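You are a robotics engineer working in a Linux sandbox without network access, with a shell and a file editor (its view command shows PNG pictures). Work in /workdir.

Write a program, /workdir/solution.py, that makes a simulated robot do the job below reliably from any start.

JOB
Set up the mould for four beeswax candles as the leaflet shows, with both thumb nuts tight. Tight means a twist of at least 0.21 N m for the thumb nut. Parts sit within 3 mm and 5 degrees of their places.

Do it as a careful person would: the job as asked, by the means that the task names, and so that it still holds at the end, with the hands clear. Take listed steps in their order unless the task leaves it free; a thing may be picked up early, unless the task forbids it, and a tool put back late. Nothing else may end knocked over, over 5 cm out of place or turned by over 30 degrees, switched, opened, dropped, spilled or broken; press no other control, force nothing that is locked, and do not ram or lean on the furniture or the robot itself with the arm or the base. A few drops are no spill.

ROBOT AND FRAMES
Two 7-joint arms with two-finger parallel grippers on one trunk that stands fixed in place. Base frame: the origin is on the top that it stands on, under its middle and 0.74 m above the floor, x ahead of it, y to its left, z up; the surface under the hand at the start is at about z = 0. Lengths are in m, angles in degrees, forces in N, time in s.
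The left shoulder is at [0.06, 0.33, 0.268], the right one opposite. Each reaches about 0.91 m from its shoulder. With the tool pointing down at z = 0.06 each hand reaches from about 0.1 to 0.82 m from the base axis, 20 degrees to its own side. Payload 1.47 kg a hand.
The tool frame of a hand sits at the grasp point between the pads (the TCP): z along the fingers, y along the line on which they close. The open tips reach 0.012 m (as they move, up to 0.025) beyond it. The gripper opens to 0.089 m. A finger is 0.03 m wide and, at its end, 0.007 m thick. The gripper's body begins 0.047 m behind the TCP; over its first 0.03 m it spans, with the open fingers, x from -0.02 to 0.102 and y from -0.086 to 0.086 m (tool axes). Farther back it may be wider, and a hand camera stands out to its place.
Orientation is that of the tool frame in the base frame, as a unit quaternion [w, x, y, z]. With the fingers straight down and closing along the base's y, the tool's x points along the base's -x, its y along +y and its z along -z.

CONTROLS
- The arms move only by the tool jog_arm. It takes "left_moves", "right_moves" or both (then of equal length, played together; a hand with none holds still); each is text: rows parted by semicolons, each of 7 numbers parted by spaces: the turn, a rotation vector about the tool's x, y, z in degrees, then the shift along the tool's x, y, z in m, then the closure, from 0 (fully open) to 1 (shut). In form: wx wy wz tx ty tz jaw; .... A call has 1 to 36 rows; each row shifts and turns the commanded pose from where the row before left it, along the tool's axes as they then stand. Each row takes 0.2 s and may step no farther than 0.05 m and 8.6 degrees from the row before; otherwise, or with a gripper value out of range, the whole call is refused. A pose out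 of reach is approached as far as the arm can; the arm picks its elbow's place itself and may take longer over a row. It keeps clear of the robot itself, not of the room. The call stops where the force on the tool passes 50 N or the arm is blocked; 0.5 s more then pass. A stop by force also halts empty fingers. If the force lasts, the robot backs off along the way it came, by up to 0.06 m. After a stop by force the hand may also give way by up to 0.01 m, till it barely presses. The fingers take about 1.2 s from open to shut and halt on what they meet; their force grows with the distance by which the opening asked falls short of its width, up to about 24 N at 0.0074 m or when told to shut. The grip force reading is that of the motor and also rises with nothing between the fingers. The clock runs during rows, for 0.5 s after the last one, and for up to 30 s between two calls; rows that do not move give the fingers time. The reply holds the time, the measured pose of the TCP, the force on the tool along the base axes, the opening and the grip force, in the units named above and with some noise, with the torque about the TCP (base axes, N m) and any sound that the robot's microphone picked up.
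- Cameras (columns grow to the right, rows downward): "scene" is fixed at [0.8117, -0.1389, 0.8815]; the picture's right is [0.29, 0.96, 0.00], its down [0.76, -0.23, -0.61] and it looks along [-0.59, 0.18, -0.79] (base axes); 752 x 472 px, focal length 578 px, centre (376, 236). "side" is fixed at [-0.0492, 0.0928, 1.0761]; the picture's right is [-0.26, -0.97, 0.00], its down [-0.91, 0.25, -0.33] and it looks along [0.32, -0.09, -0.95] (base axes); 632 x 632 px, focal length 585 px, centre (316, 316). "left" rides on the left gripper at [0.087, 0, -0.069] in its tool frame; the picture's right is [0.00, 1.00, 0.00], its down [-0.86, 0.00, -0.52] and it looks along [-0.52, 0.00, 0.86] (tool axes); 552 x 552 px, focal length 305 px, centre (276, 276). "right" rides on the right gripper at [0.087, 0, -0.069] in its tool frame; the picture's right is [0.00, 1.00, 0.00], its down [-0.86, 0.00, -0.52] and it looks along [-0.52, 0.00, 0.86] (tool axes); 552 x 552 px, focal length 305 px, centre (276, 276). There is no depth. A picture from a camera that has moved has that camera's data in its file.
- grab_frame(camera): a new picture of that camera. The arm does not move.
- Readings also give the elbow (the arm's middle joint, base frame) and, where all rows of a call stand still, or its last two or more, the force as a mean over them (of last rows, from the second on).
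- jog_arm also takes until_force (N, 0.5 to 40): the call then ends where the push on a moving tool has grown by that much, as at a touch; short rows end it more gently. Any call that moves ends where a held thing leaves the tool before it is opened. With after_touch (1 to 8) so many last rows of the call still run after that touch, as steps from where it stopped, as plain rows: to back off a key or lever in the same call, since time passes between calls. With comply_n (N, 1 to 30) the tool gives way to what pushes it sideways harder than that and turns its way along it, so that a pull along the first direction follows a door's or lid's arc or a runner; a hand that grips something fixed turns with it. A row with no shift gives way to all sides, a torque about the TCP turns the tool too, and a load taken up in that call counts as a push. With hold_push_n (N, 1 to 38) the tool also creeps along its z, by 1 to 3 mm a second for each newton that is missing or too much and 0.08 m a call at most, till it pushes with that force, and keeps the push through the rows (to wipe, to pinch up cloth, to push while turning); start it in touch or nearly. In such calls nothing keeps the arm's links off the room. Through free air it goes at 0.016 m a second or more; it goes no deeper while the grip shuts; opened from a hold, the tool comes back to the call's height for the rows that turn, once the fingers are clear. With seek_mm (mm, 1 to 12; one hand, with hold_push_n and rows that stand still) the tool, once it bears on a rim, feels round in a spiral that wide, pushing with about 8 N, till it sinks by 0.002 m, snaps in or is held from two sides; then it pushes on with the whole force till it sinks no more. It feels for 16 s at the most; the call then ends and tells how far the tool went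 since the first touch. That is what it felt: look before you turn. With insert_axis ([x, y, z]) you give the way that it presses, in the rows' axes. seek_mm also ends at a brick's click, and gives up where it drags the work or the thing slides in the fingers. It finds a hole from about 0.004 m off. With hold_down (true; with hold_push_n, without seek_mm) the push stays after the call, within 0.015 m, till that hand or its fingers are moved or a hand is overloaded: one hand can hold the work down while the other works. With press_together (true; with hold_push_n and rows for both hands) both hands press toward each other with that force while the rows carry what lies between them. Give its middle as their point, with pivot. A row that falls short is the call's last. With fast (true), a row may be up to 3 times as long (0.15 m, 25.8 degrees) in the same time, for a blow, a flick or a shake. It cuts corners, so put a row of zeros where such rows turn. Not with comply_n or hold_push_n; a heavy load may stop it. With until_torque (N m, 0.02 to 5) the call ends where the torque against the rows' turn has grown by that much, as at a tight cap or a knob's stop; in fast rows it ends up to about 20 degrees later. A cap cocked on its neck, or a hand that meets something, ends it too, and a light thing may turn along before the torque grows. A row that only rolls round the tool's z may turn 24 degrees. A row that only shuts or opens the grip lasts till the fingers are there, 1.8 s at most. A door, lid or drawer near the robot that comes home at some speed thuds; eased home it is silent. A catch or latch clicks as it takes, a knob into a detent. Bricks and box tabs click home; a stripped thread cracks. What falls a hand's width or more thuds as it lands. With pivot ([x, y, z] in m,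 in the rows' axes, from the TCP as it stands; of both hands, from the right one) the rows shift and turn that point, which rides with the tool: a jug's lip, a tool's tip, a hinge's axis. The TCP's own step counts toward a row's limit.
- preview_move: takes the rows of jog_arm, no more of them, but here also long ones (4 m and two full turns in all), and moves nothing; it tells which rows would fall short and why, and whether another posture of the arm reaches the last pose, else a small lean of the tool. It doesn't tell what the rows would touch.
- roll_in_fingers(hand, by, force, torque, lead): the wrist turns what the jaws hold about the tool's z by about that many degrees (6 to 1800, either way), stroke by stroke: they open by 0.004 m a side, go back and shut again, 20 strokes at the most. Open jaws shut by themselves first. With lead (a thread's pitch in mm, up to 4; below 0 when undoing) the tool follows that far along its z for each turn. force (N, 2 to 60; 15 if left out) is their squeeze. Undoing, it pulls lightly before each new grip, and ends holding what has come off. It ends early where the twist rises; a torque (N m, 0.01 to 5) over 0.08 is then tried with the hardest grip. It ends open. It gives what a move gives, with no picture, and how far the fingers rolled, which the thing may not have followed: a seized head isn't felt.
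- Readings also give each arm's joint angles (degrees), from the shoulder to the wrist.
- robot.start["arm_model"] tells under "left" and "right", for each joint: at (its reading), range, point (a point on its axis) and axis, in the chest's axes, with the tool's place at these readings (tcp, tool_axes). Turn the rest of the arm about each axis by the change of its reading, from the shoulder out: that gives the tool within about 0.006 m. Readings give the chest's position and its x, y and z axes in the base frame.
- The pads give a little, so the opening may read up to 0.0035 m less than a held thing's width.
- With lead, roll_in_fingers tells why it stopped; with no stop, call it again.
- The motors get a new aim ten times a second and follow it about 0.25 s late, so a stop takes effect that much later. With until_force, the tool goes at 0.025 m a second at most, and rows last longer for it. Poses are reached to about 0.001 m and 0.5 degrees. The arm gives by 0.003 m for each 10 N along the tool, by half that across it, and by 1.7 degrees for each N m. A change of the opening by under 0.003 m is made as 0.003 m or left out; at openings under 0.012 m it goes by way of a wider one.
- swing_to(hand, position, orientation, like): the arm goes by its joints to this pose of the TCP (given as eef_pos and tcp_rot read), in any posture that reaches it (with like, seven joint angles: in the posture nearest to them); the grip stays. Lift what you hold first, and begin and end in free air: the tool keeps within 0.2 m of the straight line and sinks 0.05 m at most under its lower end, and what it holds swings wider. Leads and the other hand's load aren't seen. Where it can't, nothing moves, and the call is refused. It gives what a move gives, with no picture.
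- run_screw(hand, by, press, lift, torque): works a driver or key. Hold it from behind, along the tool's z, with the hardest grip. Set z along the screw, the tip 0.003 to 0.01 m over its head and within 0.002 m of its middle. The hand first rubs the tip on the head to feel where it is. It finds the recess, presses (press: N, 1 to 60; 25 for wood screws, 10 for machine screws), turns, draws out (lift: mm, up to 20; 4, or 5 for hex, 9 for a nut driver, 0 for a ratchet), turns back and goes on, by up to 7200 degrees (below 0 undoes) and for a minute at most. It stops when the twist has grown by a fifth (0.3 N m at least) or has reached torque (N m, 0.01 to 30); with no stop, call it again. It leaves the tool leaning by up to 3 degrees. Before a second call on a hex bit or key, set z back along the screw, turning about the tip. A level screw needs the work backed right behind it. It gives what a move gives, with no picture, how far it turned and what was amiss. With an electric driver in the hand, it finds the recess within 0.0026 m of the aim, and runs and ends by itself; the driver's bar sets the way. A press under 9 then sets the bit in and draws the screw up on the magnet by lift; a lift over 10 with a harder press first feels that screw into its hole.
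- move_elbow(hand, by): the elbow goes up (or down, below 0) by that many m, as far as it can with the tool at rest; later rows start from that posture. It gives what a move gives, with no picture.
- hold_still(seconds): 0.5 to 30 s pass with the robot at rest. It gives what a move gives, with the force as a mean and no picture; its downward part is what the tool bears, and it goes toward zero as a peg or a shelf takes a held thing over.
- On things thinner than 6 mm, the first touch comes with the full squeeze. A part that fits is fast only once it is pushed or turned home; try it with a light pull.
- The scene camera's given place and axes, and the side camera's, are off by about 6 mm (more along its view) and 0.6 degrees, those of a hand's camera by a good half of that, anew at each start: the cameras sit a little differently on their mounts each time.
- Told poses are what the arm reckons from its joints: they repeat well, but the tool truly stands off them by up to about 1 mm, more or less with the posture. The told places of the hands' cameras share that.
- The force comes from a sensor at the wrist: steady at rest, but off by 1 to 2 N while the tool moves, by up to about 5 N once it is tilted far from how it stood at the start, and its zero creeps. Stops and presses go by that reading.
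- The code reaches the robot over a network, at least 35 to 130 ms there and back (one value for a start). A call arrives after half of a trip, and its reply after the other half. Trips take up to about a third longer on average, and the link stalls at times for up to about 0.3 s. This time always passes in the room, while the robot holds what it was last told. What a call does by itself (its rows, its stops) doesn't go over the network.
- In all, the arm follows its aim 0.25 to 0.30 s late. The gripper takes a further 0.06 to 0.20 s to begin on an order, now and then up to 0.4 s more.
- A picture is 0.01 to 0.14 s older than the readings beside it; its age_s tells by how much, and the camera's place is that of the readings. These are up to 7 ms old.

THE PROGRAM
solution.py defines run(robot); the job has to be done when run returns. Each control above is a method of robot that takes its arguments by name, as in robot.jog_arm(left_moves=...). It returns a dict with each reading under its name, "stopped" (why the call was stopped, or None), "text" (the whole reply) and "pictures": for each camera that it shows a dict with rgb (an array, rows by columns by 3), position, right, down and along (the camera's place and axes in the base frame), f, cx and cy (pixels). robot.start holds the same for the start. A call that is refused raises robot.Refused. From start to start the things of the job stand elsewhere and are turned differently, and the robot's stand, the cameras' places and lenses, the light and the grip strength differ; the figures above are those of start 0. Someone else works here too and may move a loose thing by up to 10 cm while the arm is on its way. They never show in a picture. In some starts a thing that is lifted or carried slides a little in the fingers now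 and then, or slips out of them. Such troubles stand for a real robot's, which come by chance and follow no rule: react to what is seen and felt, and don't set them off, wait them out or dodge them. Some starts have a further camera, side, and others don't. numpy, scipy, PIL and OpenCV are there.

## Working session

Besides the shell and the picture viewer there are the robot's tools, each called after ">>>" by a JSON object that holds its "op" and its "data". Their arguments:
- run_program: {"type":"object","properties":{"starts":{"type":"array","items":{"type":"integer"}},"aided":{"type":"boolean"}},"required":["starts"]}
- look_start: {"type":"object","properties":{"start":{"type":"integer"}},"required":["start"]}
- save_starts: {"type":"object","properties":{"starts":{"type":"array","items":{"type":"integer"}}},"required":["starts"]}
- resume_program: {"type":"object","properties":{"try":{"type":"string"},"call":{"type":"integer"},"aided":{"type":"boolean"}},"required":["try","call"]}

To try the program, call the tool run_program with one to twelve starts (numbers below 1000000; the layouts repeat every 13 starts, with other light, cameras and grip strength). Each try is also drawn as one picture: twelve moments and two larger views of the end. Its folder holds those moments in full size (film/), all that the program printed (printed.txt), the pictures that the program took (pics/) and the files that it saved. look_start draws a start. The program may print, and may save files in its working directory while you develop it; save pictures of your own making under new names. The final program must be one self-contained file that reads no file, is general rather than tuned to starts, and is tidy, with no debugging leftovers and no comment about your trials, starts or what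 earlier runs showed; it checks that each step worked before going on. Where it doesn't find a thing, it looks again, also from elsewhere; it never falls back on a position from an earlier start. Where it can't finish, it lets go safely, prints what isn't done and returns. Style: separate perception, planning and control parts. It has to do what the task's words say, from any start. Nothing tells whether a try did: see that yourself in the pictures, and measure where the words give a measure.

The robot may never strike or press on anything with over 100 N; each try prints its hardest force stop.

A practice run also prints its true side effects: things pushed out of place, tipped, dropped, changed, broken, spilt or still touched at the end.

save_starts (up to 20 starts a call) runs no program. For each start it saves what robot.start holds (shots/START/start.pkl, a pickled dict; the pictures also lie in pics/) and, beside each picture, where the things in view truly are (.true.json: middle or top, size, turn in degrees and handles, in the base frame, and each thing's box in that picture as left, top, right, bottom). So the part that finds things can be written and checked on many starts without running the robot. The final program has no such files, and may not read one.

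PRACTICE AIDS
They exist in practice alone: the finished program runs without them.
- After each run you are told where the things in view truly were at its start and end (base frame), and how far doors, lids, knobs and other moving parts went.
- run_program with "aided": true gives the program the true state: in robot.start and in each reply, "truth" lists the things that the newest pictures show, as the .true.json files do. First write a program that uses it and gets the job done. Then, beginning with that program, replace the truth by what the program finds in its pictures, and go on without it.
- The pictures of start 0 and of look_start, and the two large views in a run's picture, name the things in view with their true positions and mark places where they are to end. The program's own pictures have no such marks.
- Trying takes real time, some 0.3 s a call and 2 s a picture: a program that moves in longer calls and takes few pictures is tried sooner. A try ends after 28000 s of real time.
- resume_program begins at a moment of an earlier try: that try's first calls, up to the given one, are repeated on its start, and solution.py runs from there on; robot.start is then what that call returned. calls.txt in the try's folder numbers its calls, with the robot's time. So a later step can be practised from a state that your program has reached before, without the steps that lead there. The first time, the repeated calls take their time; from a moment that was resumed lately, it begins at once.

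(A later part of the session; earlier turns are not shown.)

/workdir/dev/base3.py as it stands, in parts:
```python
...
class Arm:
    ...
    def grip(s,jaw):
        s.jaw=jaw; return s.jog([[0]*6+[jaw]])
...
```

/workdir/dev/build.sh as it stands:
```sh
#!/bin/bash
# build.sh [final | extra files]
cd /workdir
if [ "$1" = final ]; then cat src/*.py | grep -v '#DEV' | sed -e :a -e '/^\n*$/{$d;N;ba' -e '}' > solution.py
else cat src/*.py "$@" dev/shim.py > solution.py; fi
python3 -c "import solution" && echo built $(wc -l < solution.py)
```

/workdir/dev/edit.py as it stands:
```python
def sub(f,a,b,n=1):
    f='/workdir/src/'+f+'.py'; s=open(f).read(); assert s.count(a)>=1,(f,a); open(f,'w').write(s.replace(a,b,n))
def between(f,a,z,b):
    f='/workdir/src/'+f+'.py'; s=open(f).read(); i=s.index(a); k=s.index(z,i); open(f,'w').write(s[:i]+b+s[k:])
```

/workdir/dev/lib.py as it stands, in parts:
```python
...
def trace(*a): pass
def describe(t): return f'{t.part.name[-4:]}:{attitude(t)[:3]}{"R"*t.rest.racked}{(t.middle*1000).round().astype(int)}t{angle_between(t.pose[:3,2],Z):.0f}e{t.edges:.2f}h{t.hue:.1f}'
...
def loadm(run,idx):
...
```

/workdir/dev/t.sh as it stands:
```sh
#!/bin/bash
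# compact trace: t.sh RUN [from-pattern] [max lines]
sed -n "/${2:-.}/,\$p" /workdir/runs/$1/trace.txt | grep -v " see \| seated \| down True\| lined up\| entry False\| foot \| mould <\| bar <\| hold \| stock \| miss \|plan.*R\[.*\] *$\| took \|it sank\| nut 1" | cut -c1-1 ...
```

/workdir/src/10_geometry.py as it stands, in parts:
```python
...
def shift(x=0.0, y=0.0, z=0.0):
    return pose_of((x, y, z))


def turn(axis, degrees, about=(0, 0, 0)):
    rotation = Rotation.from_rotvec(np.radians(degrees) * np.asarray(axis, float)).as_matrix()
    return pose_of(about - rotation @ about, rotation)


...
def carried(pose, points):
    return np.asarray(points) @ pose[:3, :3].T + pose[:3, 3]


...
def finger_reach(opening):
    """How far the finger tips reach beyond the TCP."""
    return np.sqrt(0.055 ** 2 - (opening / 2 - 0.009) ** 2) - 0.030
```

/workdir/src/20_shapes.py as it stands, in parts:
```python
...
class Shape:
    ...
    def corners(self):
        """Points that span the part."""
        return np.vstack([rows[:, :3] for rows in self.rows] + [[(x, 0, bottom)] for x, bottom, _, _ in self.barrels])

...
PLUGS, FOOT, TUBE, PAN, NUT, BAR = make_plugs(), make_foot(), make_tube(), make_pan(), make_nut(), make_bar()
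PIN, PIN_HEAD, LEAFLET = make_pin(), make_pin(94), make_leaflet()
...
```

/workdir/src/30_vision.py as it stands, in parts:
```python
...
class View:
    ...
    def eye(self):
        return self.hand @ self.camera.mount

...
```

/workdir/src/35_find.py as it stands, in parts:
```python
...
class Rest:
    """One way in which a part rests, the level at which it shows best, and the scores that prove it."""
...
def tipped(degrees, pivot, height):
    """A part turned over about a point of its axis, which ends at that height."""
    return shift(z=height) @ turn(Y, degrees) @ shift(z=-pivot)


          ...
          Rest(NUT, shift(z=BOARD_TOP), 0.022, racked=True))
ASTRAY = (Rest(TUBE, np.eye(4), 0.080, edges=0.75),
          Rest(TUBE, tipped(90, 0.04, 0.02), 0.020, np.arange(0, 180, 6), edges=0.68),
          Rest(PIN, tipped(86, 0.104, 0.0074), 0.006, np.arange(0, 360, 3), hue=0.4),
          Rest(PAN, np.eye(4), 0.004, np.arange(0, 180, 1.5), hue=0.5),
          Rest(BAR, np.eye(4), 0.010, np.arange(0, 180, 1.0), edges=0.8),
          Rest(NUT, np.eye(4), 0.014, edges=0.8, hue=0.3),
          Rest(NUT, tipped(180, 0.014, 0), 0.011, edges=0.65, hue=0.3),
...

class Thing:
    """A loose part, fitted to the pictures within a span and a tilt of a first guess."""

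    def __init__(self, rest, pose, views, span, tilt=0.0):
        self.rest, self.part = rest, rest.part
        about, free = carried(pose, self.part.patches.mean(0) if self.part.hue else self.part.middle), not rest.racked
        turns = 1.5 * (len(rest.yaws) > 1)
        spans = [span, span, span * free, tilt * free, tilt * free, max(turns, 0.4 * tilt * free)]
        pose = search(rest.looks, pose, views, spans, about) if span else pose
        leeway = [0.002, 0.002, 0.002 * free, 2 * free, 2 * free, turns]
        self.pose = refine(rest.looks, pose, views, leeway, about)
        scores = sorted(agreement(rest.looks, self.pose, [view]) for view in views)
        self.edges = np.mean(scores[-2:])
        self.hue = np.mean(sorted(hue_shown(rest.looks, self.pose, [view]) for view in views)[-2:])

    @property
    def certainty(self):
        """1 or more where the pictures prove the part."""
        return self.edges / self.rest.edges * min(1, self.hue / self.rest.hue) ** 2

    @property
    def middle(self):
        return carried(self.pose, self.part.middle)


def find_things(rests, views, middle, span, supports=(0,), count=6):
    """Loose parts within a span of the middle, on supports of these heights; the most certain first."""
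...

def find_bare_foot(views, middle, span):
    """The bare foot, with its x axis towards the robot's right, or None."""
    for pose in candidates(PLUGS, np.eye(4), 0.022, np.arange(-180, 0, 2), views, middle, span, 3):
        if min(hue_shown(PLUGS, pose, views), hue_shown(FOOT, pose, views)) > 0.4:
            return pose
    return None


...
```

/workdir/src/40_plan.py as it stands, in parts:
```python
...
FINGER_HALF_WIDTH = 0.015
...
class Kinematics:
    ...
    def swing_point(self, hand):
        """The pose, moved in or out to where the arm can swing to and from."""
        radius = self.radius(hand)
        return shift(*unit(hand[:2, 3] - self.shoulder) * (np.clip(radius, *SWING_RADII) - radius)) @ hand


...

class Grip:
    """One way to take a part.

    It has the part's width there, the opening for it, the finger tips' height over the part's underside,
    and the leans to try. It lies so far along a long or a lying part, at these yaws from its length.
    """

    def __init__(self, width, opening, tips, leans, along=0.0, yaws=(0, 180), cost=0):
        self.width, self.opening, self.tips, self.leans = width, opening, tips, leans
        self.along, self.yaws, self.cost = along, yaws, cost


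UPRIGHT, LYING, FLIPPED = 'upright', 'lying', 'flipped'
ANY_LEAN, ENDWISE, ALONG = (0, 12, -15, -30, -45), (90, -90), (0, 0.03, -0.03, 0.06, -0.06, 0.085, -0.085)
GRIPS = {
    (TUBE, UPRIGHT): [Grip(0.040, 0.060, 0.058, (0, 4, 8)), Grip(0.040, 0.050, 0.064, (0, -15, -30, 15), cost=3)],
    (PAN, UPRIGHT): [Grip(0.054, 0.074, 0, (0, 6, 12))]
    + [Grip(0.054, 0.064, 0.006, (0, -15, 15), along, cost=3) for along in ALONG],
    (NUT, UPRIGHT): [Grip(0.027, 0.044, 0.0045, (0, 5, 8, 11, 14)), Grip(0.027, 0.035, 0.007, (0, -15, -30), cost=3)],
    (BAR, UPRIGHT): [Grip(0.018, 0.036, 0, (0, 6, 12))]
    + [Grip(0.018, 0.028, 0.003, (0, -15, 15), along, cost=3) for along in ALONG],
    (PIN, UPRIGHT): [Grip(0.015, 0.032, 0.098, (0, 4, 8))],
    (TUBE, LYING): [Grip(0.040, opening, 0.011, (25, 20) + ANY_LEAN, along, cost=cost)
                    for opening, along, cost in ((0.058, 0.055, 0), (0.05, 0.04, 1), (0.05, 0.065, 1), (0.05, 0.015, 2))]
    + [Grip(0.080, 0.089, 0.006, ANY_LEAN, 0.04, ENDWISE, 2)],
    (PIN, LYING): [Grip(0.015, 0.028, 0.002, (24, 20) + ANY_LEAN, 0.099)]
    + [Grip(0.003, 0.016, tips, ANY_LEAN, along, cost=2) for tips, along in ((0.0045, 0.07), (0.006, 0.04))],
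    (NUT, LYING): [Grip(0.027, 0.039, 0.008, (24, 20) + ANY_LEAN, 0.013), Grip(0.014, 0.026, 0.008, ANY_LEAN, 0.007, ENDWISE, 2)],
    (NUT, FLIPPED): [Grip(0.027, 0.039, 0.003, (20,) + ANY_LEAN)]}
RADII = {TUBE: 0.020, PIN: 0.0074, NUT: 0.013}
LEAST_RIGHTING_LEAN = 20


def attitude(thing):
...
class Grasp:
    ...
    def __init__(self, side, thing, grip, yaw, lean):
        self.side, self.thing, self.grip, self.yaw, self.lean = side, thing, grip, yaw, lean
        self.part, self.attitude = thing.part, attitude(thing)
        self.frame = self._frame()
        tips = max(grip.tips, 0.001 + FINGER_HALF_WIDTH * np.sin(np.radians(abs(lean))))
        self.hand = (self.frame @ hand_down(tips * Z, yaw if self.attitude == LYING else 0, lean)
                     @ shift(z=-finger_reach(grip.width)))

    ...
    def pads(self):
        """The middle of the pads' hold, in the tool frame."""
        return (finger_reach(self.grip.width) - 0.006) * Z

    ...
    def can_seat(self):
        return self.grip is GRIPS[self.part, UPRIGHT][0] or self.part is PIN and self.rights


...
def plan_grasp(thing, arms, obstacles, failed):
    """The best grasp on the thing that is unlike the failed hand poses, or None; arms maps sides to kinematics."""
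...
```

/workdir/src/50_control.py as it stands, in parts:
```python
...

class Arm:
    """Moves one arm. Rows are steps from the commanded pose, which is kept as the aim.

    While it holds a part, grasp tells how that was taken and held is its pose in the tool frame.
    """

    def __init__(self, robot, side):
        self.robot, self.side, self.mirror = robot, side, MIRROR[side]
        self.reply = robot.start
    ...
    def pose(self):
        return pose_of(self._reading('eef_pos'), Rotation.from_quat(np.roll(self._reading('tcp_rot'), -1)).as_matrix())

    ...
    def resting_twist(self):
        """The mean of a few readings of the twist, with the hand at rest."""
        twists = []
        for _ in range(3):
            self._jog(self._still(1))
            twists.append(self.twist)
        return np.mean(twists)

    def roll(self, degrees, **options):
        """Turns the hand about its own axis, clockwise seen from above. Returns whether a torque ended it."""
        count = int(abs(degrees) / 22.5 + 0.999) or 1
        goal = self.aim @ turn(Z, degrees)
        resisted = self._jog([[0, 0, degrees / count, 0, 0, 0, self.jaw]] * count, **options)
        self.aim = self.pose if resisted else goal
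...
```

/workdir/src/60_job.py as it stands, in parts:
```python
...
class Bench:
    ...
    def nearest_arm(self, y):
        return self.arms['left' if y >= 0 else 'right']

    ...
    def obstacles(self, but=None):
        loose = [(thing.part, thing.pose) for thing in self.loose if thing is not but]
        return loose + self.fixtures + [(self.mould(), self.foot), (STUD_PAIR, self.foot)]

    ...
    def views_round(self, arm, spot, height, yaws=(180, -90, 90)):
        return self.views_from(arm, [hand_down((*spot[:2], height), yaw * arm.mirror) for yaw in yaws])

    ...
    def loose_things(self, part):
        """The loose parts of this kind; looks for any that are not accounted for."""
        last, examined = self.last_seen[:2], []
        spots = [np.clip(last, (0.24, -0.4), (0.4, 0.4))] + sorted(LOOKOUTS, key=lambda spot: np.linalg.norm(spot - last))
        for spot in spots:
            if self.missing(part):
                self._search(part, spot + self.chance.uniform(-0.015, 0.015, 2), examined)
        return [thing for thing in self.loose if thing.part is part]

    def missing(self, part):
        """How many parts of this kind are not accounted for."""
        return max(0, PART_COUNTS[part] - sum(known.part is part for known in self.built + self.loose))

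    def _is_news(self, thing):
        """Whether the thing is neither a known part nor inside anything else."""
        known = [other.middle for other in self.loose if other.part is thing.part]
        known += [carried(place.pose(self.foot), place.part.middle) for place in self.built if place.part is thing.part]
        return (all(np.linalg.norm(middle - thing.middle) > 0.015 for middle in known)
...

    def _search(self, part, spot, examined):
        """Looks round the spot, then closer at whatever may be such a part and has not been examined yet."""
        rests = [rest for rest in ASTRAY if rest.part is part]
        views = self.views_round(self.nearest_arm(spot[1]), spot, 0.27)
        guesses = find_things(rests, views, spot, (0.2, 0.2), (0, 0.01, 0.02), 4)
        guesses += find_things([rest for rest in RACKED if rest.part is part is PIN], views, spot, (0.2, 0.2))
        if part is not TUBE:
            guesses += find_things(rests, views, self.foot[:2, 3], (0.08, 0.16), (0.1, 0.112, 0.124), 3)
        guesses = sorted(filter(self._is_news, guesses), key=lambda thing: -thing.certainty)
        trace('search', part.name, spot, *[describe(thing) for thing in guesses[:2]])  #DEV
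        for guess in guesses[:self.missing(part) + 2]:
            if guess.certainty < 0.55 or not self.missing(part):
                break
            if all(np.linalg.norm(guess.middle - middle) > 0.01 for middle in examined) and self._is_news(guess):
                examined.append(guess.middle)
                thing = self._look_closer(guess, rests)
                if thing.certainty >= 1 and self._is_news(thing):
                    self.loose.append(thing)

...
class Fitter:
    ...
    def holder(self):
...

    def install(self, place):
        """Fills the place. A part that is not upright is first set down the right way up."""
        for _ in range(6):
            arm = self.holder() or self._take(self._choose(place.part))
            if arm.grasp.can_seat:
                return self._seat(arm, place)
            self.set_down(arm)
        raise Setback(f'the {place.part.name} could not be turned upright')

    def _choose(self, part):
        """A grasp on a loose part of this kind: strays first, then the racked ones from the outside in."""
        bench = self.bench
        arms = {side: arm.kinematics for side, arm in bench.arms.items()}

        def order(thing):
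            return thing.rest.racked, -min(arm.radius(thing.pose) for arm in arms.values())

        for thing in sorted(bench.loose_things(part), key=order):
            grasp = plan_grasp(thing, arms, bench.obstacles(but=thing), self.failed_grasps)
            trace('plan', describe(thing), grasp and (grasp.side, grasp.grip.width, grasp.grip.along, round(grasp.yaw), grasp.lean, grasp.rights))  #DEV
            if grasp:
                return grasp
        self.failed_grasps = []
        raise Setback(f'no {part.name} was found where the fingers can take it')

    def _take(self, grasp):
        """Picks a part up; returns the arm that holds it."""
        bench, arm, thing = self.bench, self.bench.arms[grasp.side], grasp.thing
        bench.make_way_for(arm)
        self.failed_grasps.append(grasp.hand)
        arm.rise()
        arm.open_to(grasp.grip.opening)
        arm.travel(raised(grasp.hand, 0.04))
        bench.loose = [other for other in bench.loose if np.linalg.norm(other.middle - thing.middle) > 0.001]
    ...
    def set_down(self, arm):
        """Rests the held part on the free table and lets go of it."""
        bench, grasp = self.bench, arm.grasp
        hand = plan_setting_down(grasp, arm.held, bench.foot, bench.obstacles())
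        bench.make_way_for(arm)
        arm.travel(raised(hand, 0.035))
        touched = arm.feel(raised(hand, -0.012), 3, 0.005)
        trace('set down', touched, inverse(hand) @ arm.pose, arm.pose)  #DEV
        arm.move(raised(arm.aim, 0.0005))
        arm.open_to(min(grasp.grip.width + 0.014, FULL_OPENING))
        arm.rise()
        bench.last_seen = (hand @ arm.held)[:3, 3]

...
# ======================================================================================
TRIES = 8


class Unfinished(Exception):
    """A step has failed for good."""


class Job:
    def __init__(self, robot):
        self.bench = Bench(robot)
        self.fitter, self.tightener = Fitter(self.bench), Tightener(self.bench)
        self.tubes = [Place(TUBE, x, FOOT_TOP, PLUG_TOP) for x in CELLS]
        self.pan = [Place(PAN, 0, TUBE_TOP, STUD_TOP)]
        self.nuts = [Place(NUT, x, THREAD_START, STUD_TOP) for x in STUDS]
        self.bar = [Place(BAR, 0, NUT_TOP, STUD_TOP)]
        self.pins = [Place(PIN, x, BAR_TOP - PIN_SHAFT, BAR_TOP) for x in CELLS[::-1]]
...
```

View /workdir/v/a.png

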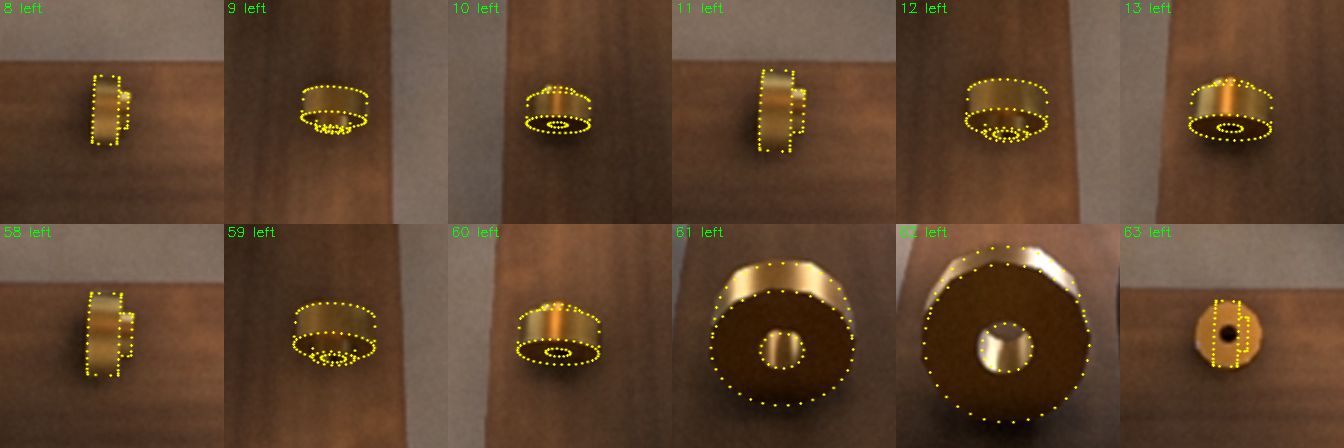

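```bash
cd /workdir; python3 - <<'E'
exec(open('/workdir/dev/edit.py').read())
f='35_find'
between(f,"          Rest(NUT, np.eye(4), 0.014","class Thing",'''          Rest(NUT, np.eye(4), 0.014, edges=0.8, hue=0.5),
          Rest(NUT, tipped(180, 0.014, 0), 0.011, edges=0.65, hue=0.5),
          ON_RIM)


''')
sub(f,"ASTRAY = (","ON_RIM = Rest(NUT, tipped(90, 0.009, 0.013), 0.013, np.arange(0, 360, 30), edges=0.52, hue=0.5)\nASTRAY = (")
sub(f,'''        turns = 1.5 * (len(rest.yaws) > 1)
        spans = [span, span, span * free, tilt * free, tilt * free, max(turns, 0.4 * tilt * free)]''','''        turns = max(1.5, np.diff(rest.yaws)[0] / 2) if len(rest.yaws) > 1 else 0
        spans = [span, span, span * free, tilt * free, tilt * free, max(turns, 0.4 * tilt * free)]''')
sub(f,"2 * free, 2 * free, turns]","2 * free, 2 * free, min(turns, 3)]")
sub(f,'''def find_bare_foot''','''def find_near(part, views, middle, support):
    """All that may be such a part close to the middle. A nut on its rim has no level outline to go by."""
    rests = [rest for rest in ASTRAY if rest.part is part]
    things = find_things(rests, views, middle, (0.025, 0.025), (support, support + 0.008), 1)
    if part is NUT:
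        spot = shift(*max(things, key=lambda thing: thing.hue * thing.edges).middle[:2], max(0, support - 0.004))
        things += [Thing(ON_RIM, spot @ turn(Z, yaw) @ ON_RIM.pose, views, 0.011, 8) for yaw in ON_RIM.yaws]
    return things


def find_bare_foot''')
f='60_job'
sub(f,'''        for spot in spots:
''','''        if self.missing(part) and self.last_seen[2] < 0.05:
            self._look_closer(part, self.last_seen, 0)
        for spot in spots:
''')
sub(f,"guess.certainty < 0.55","guess.certainty < 0.4")
between(f,"                thing = self._look_closer(guess, rests)","\n\n# =====",'''                underside = carried(guess.pose, part.corners())[:, 2].min()
                self._look_closer(part, guess.middle, max(0, underside), guess)

    def _look_closer(self, part, middle, support, guess=None):
        """Looks at a spot from close by, and takes note of the part if it proves to be there."""
        arm = self.nearest_arm(middle[1])
        spot = arm.kinematics.swing_point(shift(*middle))[:2, 3]
        views = self.views_round(arm, (np.clip(spot[0], 0.19, 0.4), spot[1]), max(0.19, middle[2] + 0.12))
        things = find_near(part, views, middle, support) + ([Thing(guess.rest, guess.pose, views, 0.006, 8)] if guess else [])
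        trace('closer', *[describe(thing) for thing in sorted(things, key=lambda t: -t.certainty)[:2]])  #DEV
        thing = max(things, key=lambda thing: thing.certainty)
        if thing.certainty >= 1 and self._is_news(thing):
            self.loose.append(thing)
''')
sub(f,"bench.last_seen = (hand @ arm.held)[:3, 3]","bench.last_seen = carried(hand @ arm.held, grasp.part.middle)")
between(f,"        for thing in sorted(bench.loose_things(part), key=order):","    def _take",'''        for _ in range(3):
            for thing in sorted(bench.loose_things(part), key=order):
                grasp = plan_grasp(thing, arms, bench.obstacles(but=thing), self.failed_grasps)
                trace('plan', describe(thing), grasp and (grasp.side, grasp.grip.width, grasp.grip.tips, grasp.grip.along, round(grasp.yaw), grasp.lean, grasp.rights))  #DEV
                if grasp:
                    return grasp
            self.failed_grasps, bench.loose = [], [thing for thing in bench.loose if thing.part is not part]
        raise Unfinished(f'no {part.name} was found where the fingers can take it')

''')
between(f,'class Unfinished','class Job','')
sub(f,'TRIES = 8','TRIES = 14')
sub('50_control','class Arm:','''class Unfinished(Exception):
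    """A step has failed for good."""


class Arm:''')
sub(f,"        for _ in range(6):\n            arm = self.holder()","        for _ in range(8):\n            arm = self.holder()")
f='40_plan'
between(f,"class Grip:","RADII =",'''class Grip:
    """One way to take a part.

    It has the part's width there, the opening for it, the finger tips' height over the part's underside,
    and the leans to try. It lies so far along a long or a lying part, at these yaws from its length.
    Only grips of a low cost leave the hand room to seat the part.
    """

    def __init__(self, width, opening, tips, leans, along=0.0, yaws=(0, 180), cost=0):
        self.width, self.opening, self.tips, self.leans = width, opening, tips, leans
        self.along, self.yaws, self.cost = along, yaws, cost


UPRIGHT, LYING, FLIPPED = 'upright', 'lying', 'flipped'
ANY_LEAN, ENDWISE, ALONG = (0, 12, -15, -30, -45), (90, -90), (0, 0.03, -0.03, 0.06, -0.06, 0.085, -0.085)
AWKWARD = 4
GRIPS = {
    (TUBE, UPRIGHT): [Grip(0.040, 0.060, 0.046, (0, 4, 8)), Grip(0.040, 0.056, 0.058, (0, 4, 8), cost=1),
                      Grip(0.040, 0.050, 0.064, (0, -15, -30, 15), cost=AWKWARD)],
    (PAN, UPRIGHT): [Grip(0.054, 0.074, -0.005, (0, 6, 12)), Grip(0.054, 0.074, 0.001, (0, 6, 12), cost=1)]
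    + [Grip(0.054, 0.064, 0.004, (0, -15, 15), along, cost=AWKWARD) for along in ALONG],
    (NUT, UPRIGHT): [Grip(0.027, 0.044, 0.0015, (0, 5, 8, 11, 14)), Grip(0.027, 0.035, 0.004, (0, -15, -30), cost=AWKWARD)],
    (BAR, UPRIGHT): [Grip(0.018, 0.036, -0.005, (0, 6, 12)), Grip(0.018, 0.036, 0.001, (0, 6, 12), cost=1)]
    + [Grip(0.018, 0.028, 0.002, (0, -15, 15), along, cost=AWKWARD) for along in ALONG],
    (PIN, UPRIGHT): [Grip(0.015, 0.032, 0.092, (0, 4, 8))],
    (TUBE, LYING): [Grip(0.040, opening, 0.006, (25, 20) + ANY_LEAN, along, cost=cost)
                    for opening, along, cost in ((0.058, 0.05, 0), (0.05, 0.04, 1), (0.05, 0.065, 1), (0.05, 0.015, 2))]
    + [Grip(0.040, 0.05, 0.014, ANY_LEAN, 0.04, cost=2), Grip(0.080, 0.089, 0.006, ANY_LEAN, 0.04, ENDWISE, 2)],
    (PIN, LYING): [Grip(0.015, 0.028, 0.002, (24, 20) + ANY_LEAN, 0.099)]
    + [Grip(0.003, 0.016, tips, ANY_LEAN, along, cost=2) for tips, along in ((0.0045, 0.07), (0.006, 0.04))],
    (NUT, LYING): [Grip(0.027, 0.039, 0.006, (24, 20) + ANY_LEAN, 0.011), Grip(0.014, 0.026, 0.004, ANY_LEAN, 0.007, ENDWISE, 2)],
    (NUT, FLIPPED): [Grip(0.027, 0.039, 0.001, (20,) + ANY_LEAN)]}
''')
sub(f,"tips = max(grip.tips, 0.001 + FINGER_HALF_WIDTH","tips = max(grip.tips, min(grip.tips, 0.001) + FINGER_HALF_WIDTH")
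sub(f,"return self.grip is GRIPS[self.part, UPRIGHT][0] or","return self.attitude == UPRIGHT and self.grip.cost < AWKWARD or")
sub(f,'''        return (finger_reach(self.grip.width) - 0.006) * Z''','''        return (finger_reach(self.grip.width) - 0.011) * Z''')
E
cat > dev/q8.py <<'E'
exec(open('/workdir/dev/lib.py').read()); import time
for idx,m,s in (([11,12,13],(0.368,0.026,0.02),0.012),([20,21,22],(0.356,0.025,0.026),0.013),([86,87,88],(0.356,-0.019,0.019),0.01),([3,4,5],(0.221,0.222,0.017),0.009),([66,67,68],(0.362,0.026,0.009),0),([76,77,78],(0.358,-0.018,0.007),0),([29,30,31],(0.28,-0.291,0.003),0)):
    t0=time.time(); th=sorted(find_near(NUT,loadm('034_start1',idx),np.array(m),s),key=lambda t:-t.certainty); print(f'{time.time()-t0:.0f}s',*[describe(t)+f'c{t.certainty:.2f} {t.pose[:2,2].round(1)}' for t in th[:3]])
E
python3 dev/q8.py
```

```text
3s  nut:lyi[362  26  13]t90e0.67h0.8c1.30 [-0. -1.]  nut:lyi[362  22  13]t89e0.53h0.8c1.02 [0. 1.]  nut:lyi[364  26  27]t107e0.34h0.7c0.66 [ 0.1 -1. ]
3s  nut:lyi[362  26  13]t90e0.75h0.8c1.45 [-0. -1.]  nut:lyi[362  22  12]t89e0.60h0.8c1.16 [0.1 1. ]  nut:lyi[359  28  16]t94e0.38h0.7c0.73 [-0.2 -1. ]
3s  nut:lyi[354 -16  13]t96e0.59h0.9c1.14 [ 0.5 -0.9]  nut:lyi[356 -21  13]t90e0.58h0.8c1.11 [-0.5  0.9]  nut:lyi[357 -28  10]t80e0.39h0.6c0.74 [-0.3  0.9]
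3s  nut:fli[221 221  15]t178e0.90h0.8c1.39 [-0.  0.]  nut:lyi[218 225  13]t81e0.39h0.8c0.74 [ 0.7 -0.7]  nut:lyi[217 220  13]t80e0.39h0.8c0.74 [1.  0.3]
3s  nut:upr[363  25   8]t6e1.14h0.9c1.42 [ 0.1 -0.1]  nut:lyi[359  28  12]t80e0.47h0.8c0.91 [ 0.8 -0.6]  nut:lyi[360  29  11]t79e0.46h0.8c0.89 [ 0.5 -0.8]
3s  nut:fli[359 -18   8]t173e0.95h0.9c1.46 [-0.1  0.1]  nut:lyi[355 -15  10]t80e0.50h0.8c0.95 [ 0.7 -0.7]  nut:lyi[355 -15   8]t80e0.48h0.8c0.93 [ 0.6 -0.7]
3s  nut:lyi[ 290 -298    4]t102e0.22h0.5c0.36 [ 0.7 -0.7]  nut:fli[ 281 -290   11]t180e0.53h0.3c0.32 [-0. -0.]  nut:lyi[ 293 -301    1]t81e0.23h0.4c0.31 [-0.8  0.6]
```

```bash
cd /workdir; sed -i 's/(24, 20) + ANY_LEAN, 0.011)/(24, 20) + ANY_LEAN, 0.013)/' src/40_plan.py; dev/build.sh
```

```text
built 1771
```

>>> {"op": "run_program", "data": {"starts": [1]}}

```text
start 1: the program ran to its end; ended at 967 s after 743 calls; force stops 0; side effects: none; picture: runs/035_start1/film.png
truly, at the start (base frame, m): mould foot middle [0.228, 0.031, 0.063], turned -93.0 degrees; mould tube middle [0.21, -0.184, 0.048], turned -95.0 degrees; wick pin middle [0.361, -0.172, 0.065], turned -95.0 degrees; mould tube middle [0.202, -0.284, 0.048], turned -95.0 degrees; wick pin middle [0.357, -0.222, 0.065], turned -95.0 degrees; mould tube middle [0.289, -0.191, 0.048], turned -95.0 degrees; wick pin middle [0.352, -0.271, 0.065], turned -95.0 degrees; mould tube middle [0.281, -0.29, 0.048], turned -95.0 degrees; wick pin middle [0.349, -0.321, 0.065], turned -95.0 degrees; pouring pan middle [0.338, 0.341, 0.025], turned -83.0 degrees; wick bar middle [0.267, 0.331, 0.021], turned -83.0 degrees; thumb nut middle [0.201, 0.373, 0.015], turned -83.0 degrees; thumb nut middle [0.214, 0.274,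 0.015], turned -83.0 degrees; mould leaflet middle [0.579, 0.012, 0.133], turned -82.0 degrees; mould tube board middle [0.27, -0.239, 0.027], turned -95.0 degrees; mould pan board middle [0.279, 0.333, 0.008], turned -83.0 degrees
truly, at the end (base frame, m): mould foot middle [0.228, 0.031, 0.063], turned -93.0 degrees; mould tube middle [0.226, 0.007, 0.056], turned 129.0 degrees; wick pin middle [0.223, -0.041, 0.085], turned -104.0 degrees; mould tube middle [0.223, -0.041, 0.056], turned 155.0 degrees; wick pin middle [0.227, 0.006, 0.085], turned -103.0 degrees; mould tube middle [0.231, 0.104, 0.056], turned 141.0 degrees; wick pin middle [0.228, 0.054, 0.085], turned -109.0 degrees; mould tube middle [0.229, 0.055, 0.056], turned 162.0 degrees; wick pin middle [0.233, 0.101, 0.085], turned -109.0 degrees; pouring pan middle [0.227, 0.032, 0.104], turned -93.0 degrees; wick bar middle [0.228, 0.03, 0.119], turned -93.0 degrees; thumb nut middle [0.221, -0.083, 0.107], turned -120.0 degrees; thumb nut middle [0.234, 0.145, 0.107], turned -101.0 degrees; yellow t-shirt middle [0.287, -0.485, 0.033], its own corners (two of the hem, then the upper outer ends) [[0.29, -0.551, 0.002], [0.292, -0.495, 0.001], [0.385, -0.457, 0.001], [0.209, -0.543, 0.006]], the middle of its top edge [0.293, -0.403, 0.002], 20% lying open; mould pan board middle [0.279, 0.333, 0.008], turned -83.0 degrees; mould tube board middle [0.27, -0.24, 0.027], turned -95.0 degrees
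Setback: the wick pin did not go in.
Setback: the wick pin did not go in.
The mould is set up.
end t 966.7
```

```bash
cd /workdir; dev/t.sh 035_start1 . 60
```

```text
t76 p15 CK 0 0
t121 p20 CK 1 1
t152 p25 CK 2 2
t185 p30 CK 3 3
t215 p35 CK 4 4
t245 p40 CK 5 5
t273 p45 CK 6 6
t295 p49 entry True <-2.4 -1.0 -18.7|-0.2 0.1 -0.3>
t302 p50 CK 7 7
t586 p52 CK 8 7
t598 p52 tighten True 33.5 -0.01 0 1 34 32
t622 p52 tighten True 50 -0.013 0 14 15 17 12 20 25 24 21 30 18 38
t639 p52 tighten True 14 -0.007 0 29 25 20 13
t654 p52 tighten True 7 -0.01 0 23 37
t657 p52 CK 9 7
t685 p57 CK 10 8
t713 p62 entry True <0.7 0.4 -93.5|0.1 -0.0 -0.0>
t718 p64 entry True <2.4 1.4 -93.8|0.1 -0.2 -0.1>
t724 p66 entry True <1.2 0.0 -93.8|0.1 0.2 -0.0>
t729 p68 entry True <2.7 0.2 -94.0|0.0 0.3 -0.0>
t734 p70 entry True <2.2 0.0 -94.2|0.0 0.3 -0.0>
t740 p74 entry True <3.9 1.1 -93.9|0.1 -0.4 -0.1>
t742 p74 SETBACK the wick pin did not go in
t757 p77 entry True <2.5 -1.3 -93.9|-0.2 -0.2 -0.1>
t765 p83 entry True <2.6 0.4 -93.8|0.1 0.4 -0.1>
t770 p85 entry True <1.9 0.1 -93.8|0.1 -0.0 -0.1>
t775 p87 entry True <2.5 0.2 -93.7|0.1 0.1 -0.1>
t780 p89 entry True <2.3 0.5 -93.7|0.0 0.1 0.0>
t785 p91 entry True <3.0 -0.5 -93.6|-0.0 -0.2 0.4>
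t786 p91 SETBACK the wick pin did not go in
t808 p95 CK 11 9
t842 p101 CK 12 10
t882 p110 entry True <3.8 0.3 -93.9|-0.1 0.1 -0.2>
t887 p112 entry True <2.8 -0.9 -94.1|-0.2 -0.2 0.1>
t899 p115 CK 13 11
t929 p120 entry True <1.5 -0.4 -94.3|-0.2 -0.3 0.0>
t934 p122 entry True <0.8 -0.5 -94.4|0.3 0.2 0.1>
t939 p124 entry True <1.3 -0.2 -94.5|-0.3 0.1 -0.1>
```

```bash
cd /workdir && ls && wc -l src/*.py && ls runs | tail -8 && cat dev/t.sh
```

```text
dev
pics
runs
shots
solution.py
src
src_v1
start0
v
   97 src/10_geometry.py
  203 src/20_shapes.py
  200 src/30_vision.py
  207 src/35_find.py
  245 src/40_plan.py
  194 src/50_control.py
  561 src/60_job.py
 1707 total
028_start2
029_start1
030_start2
031_start2
032_start2
033_start1
034_start1
035_start1
#!/bin/bash
# compact trace: t.sh RUN [from-pattern] [max lines]
sed -n "/${2:-.}/,\$p" /workdir/runs/$1/trace.txt | grep -v " see \| seated \| down True\| lined up\| entry False\| foot \| mould <\| bar <\| hold \| stock \| miss \|plan.*R\[.*\] *$\| took \|it sank\| nut 1" | cut -c1-170 | head -${3:-40}
```

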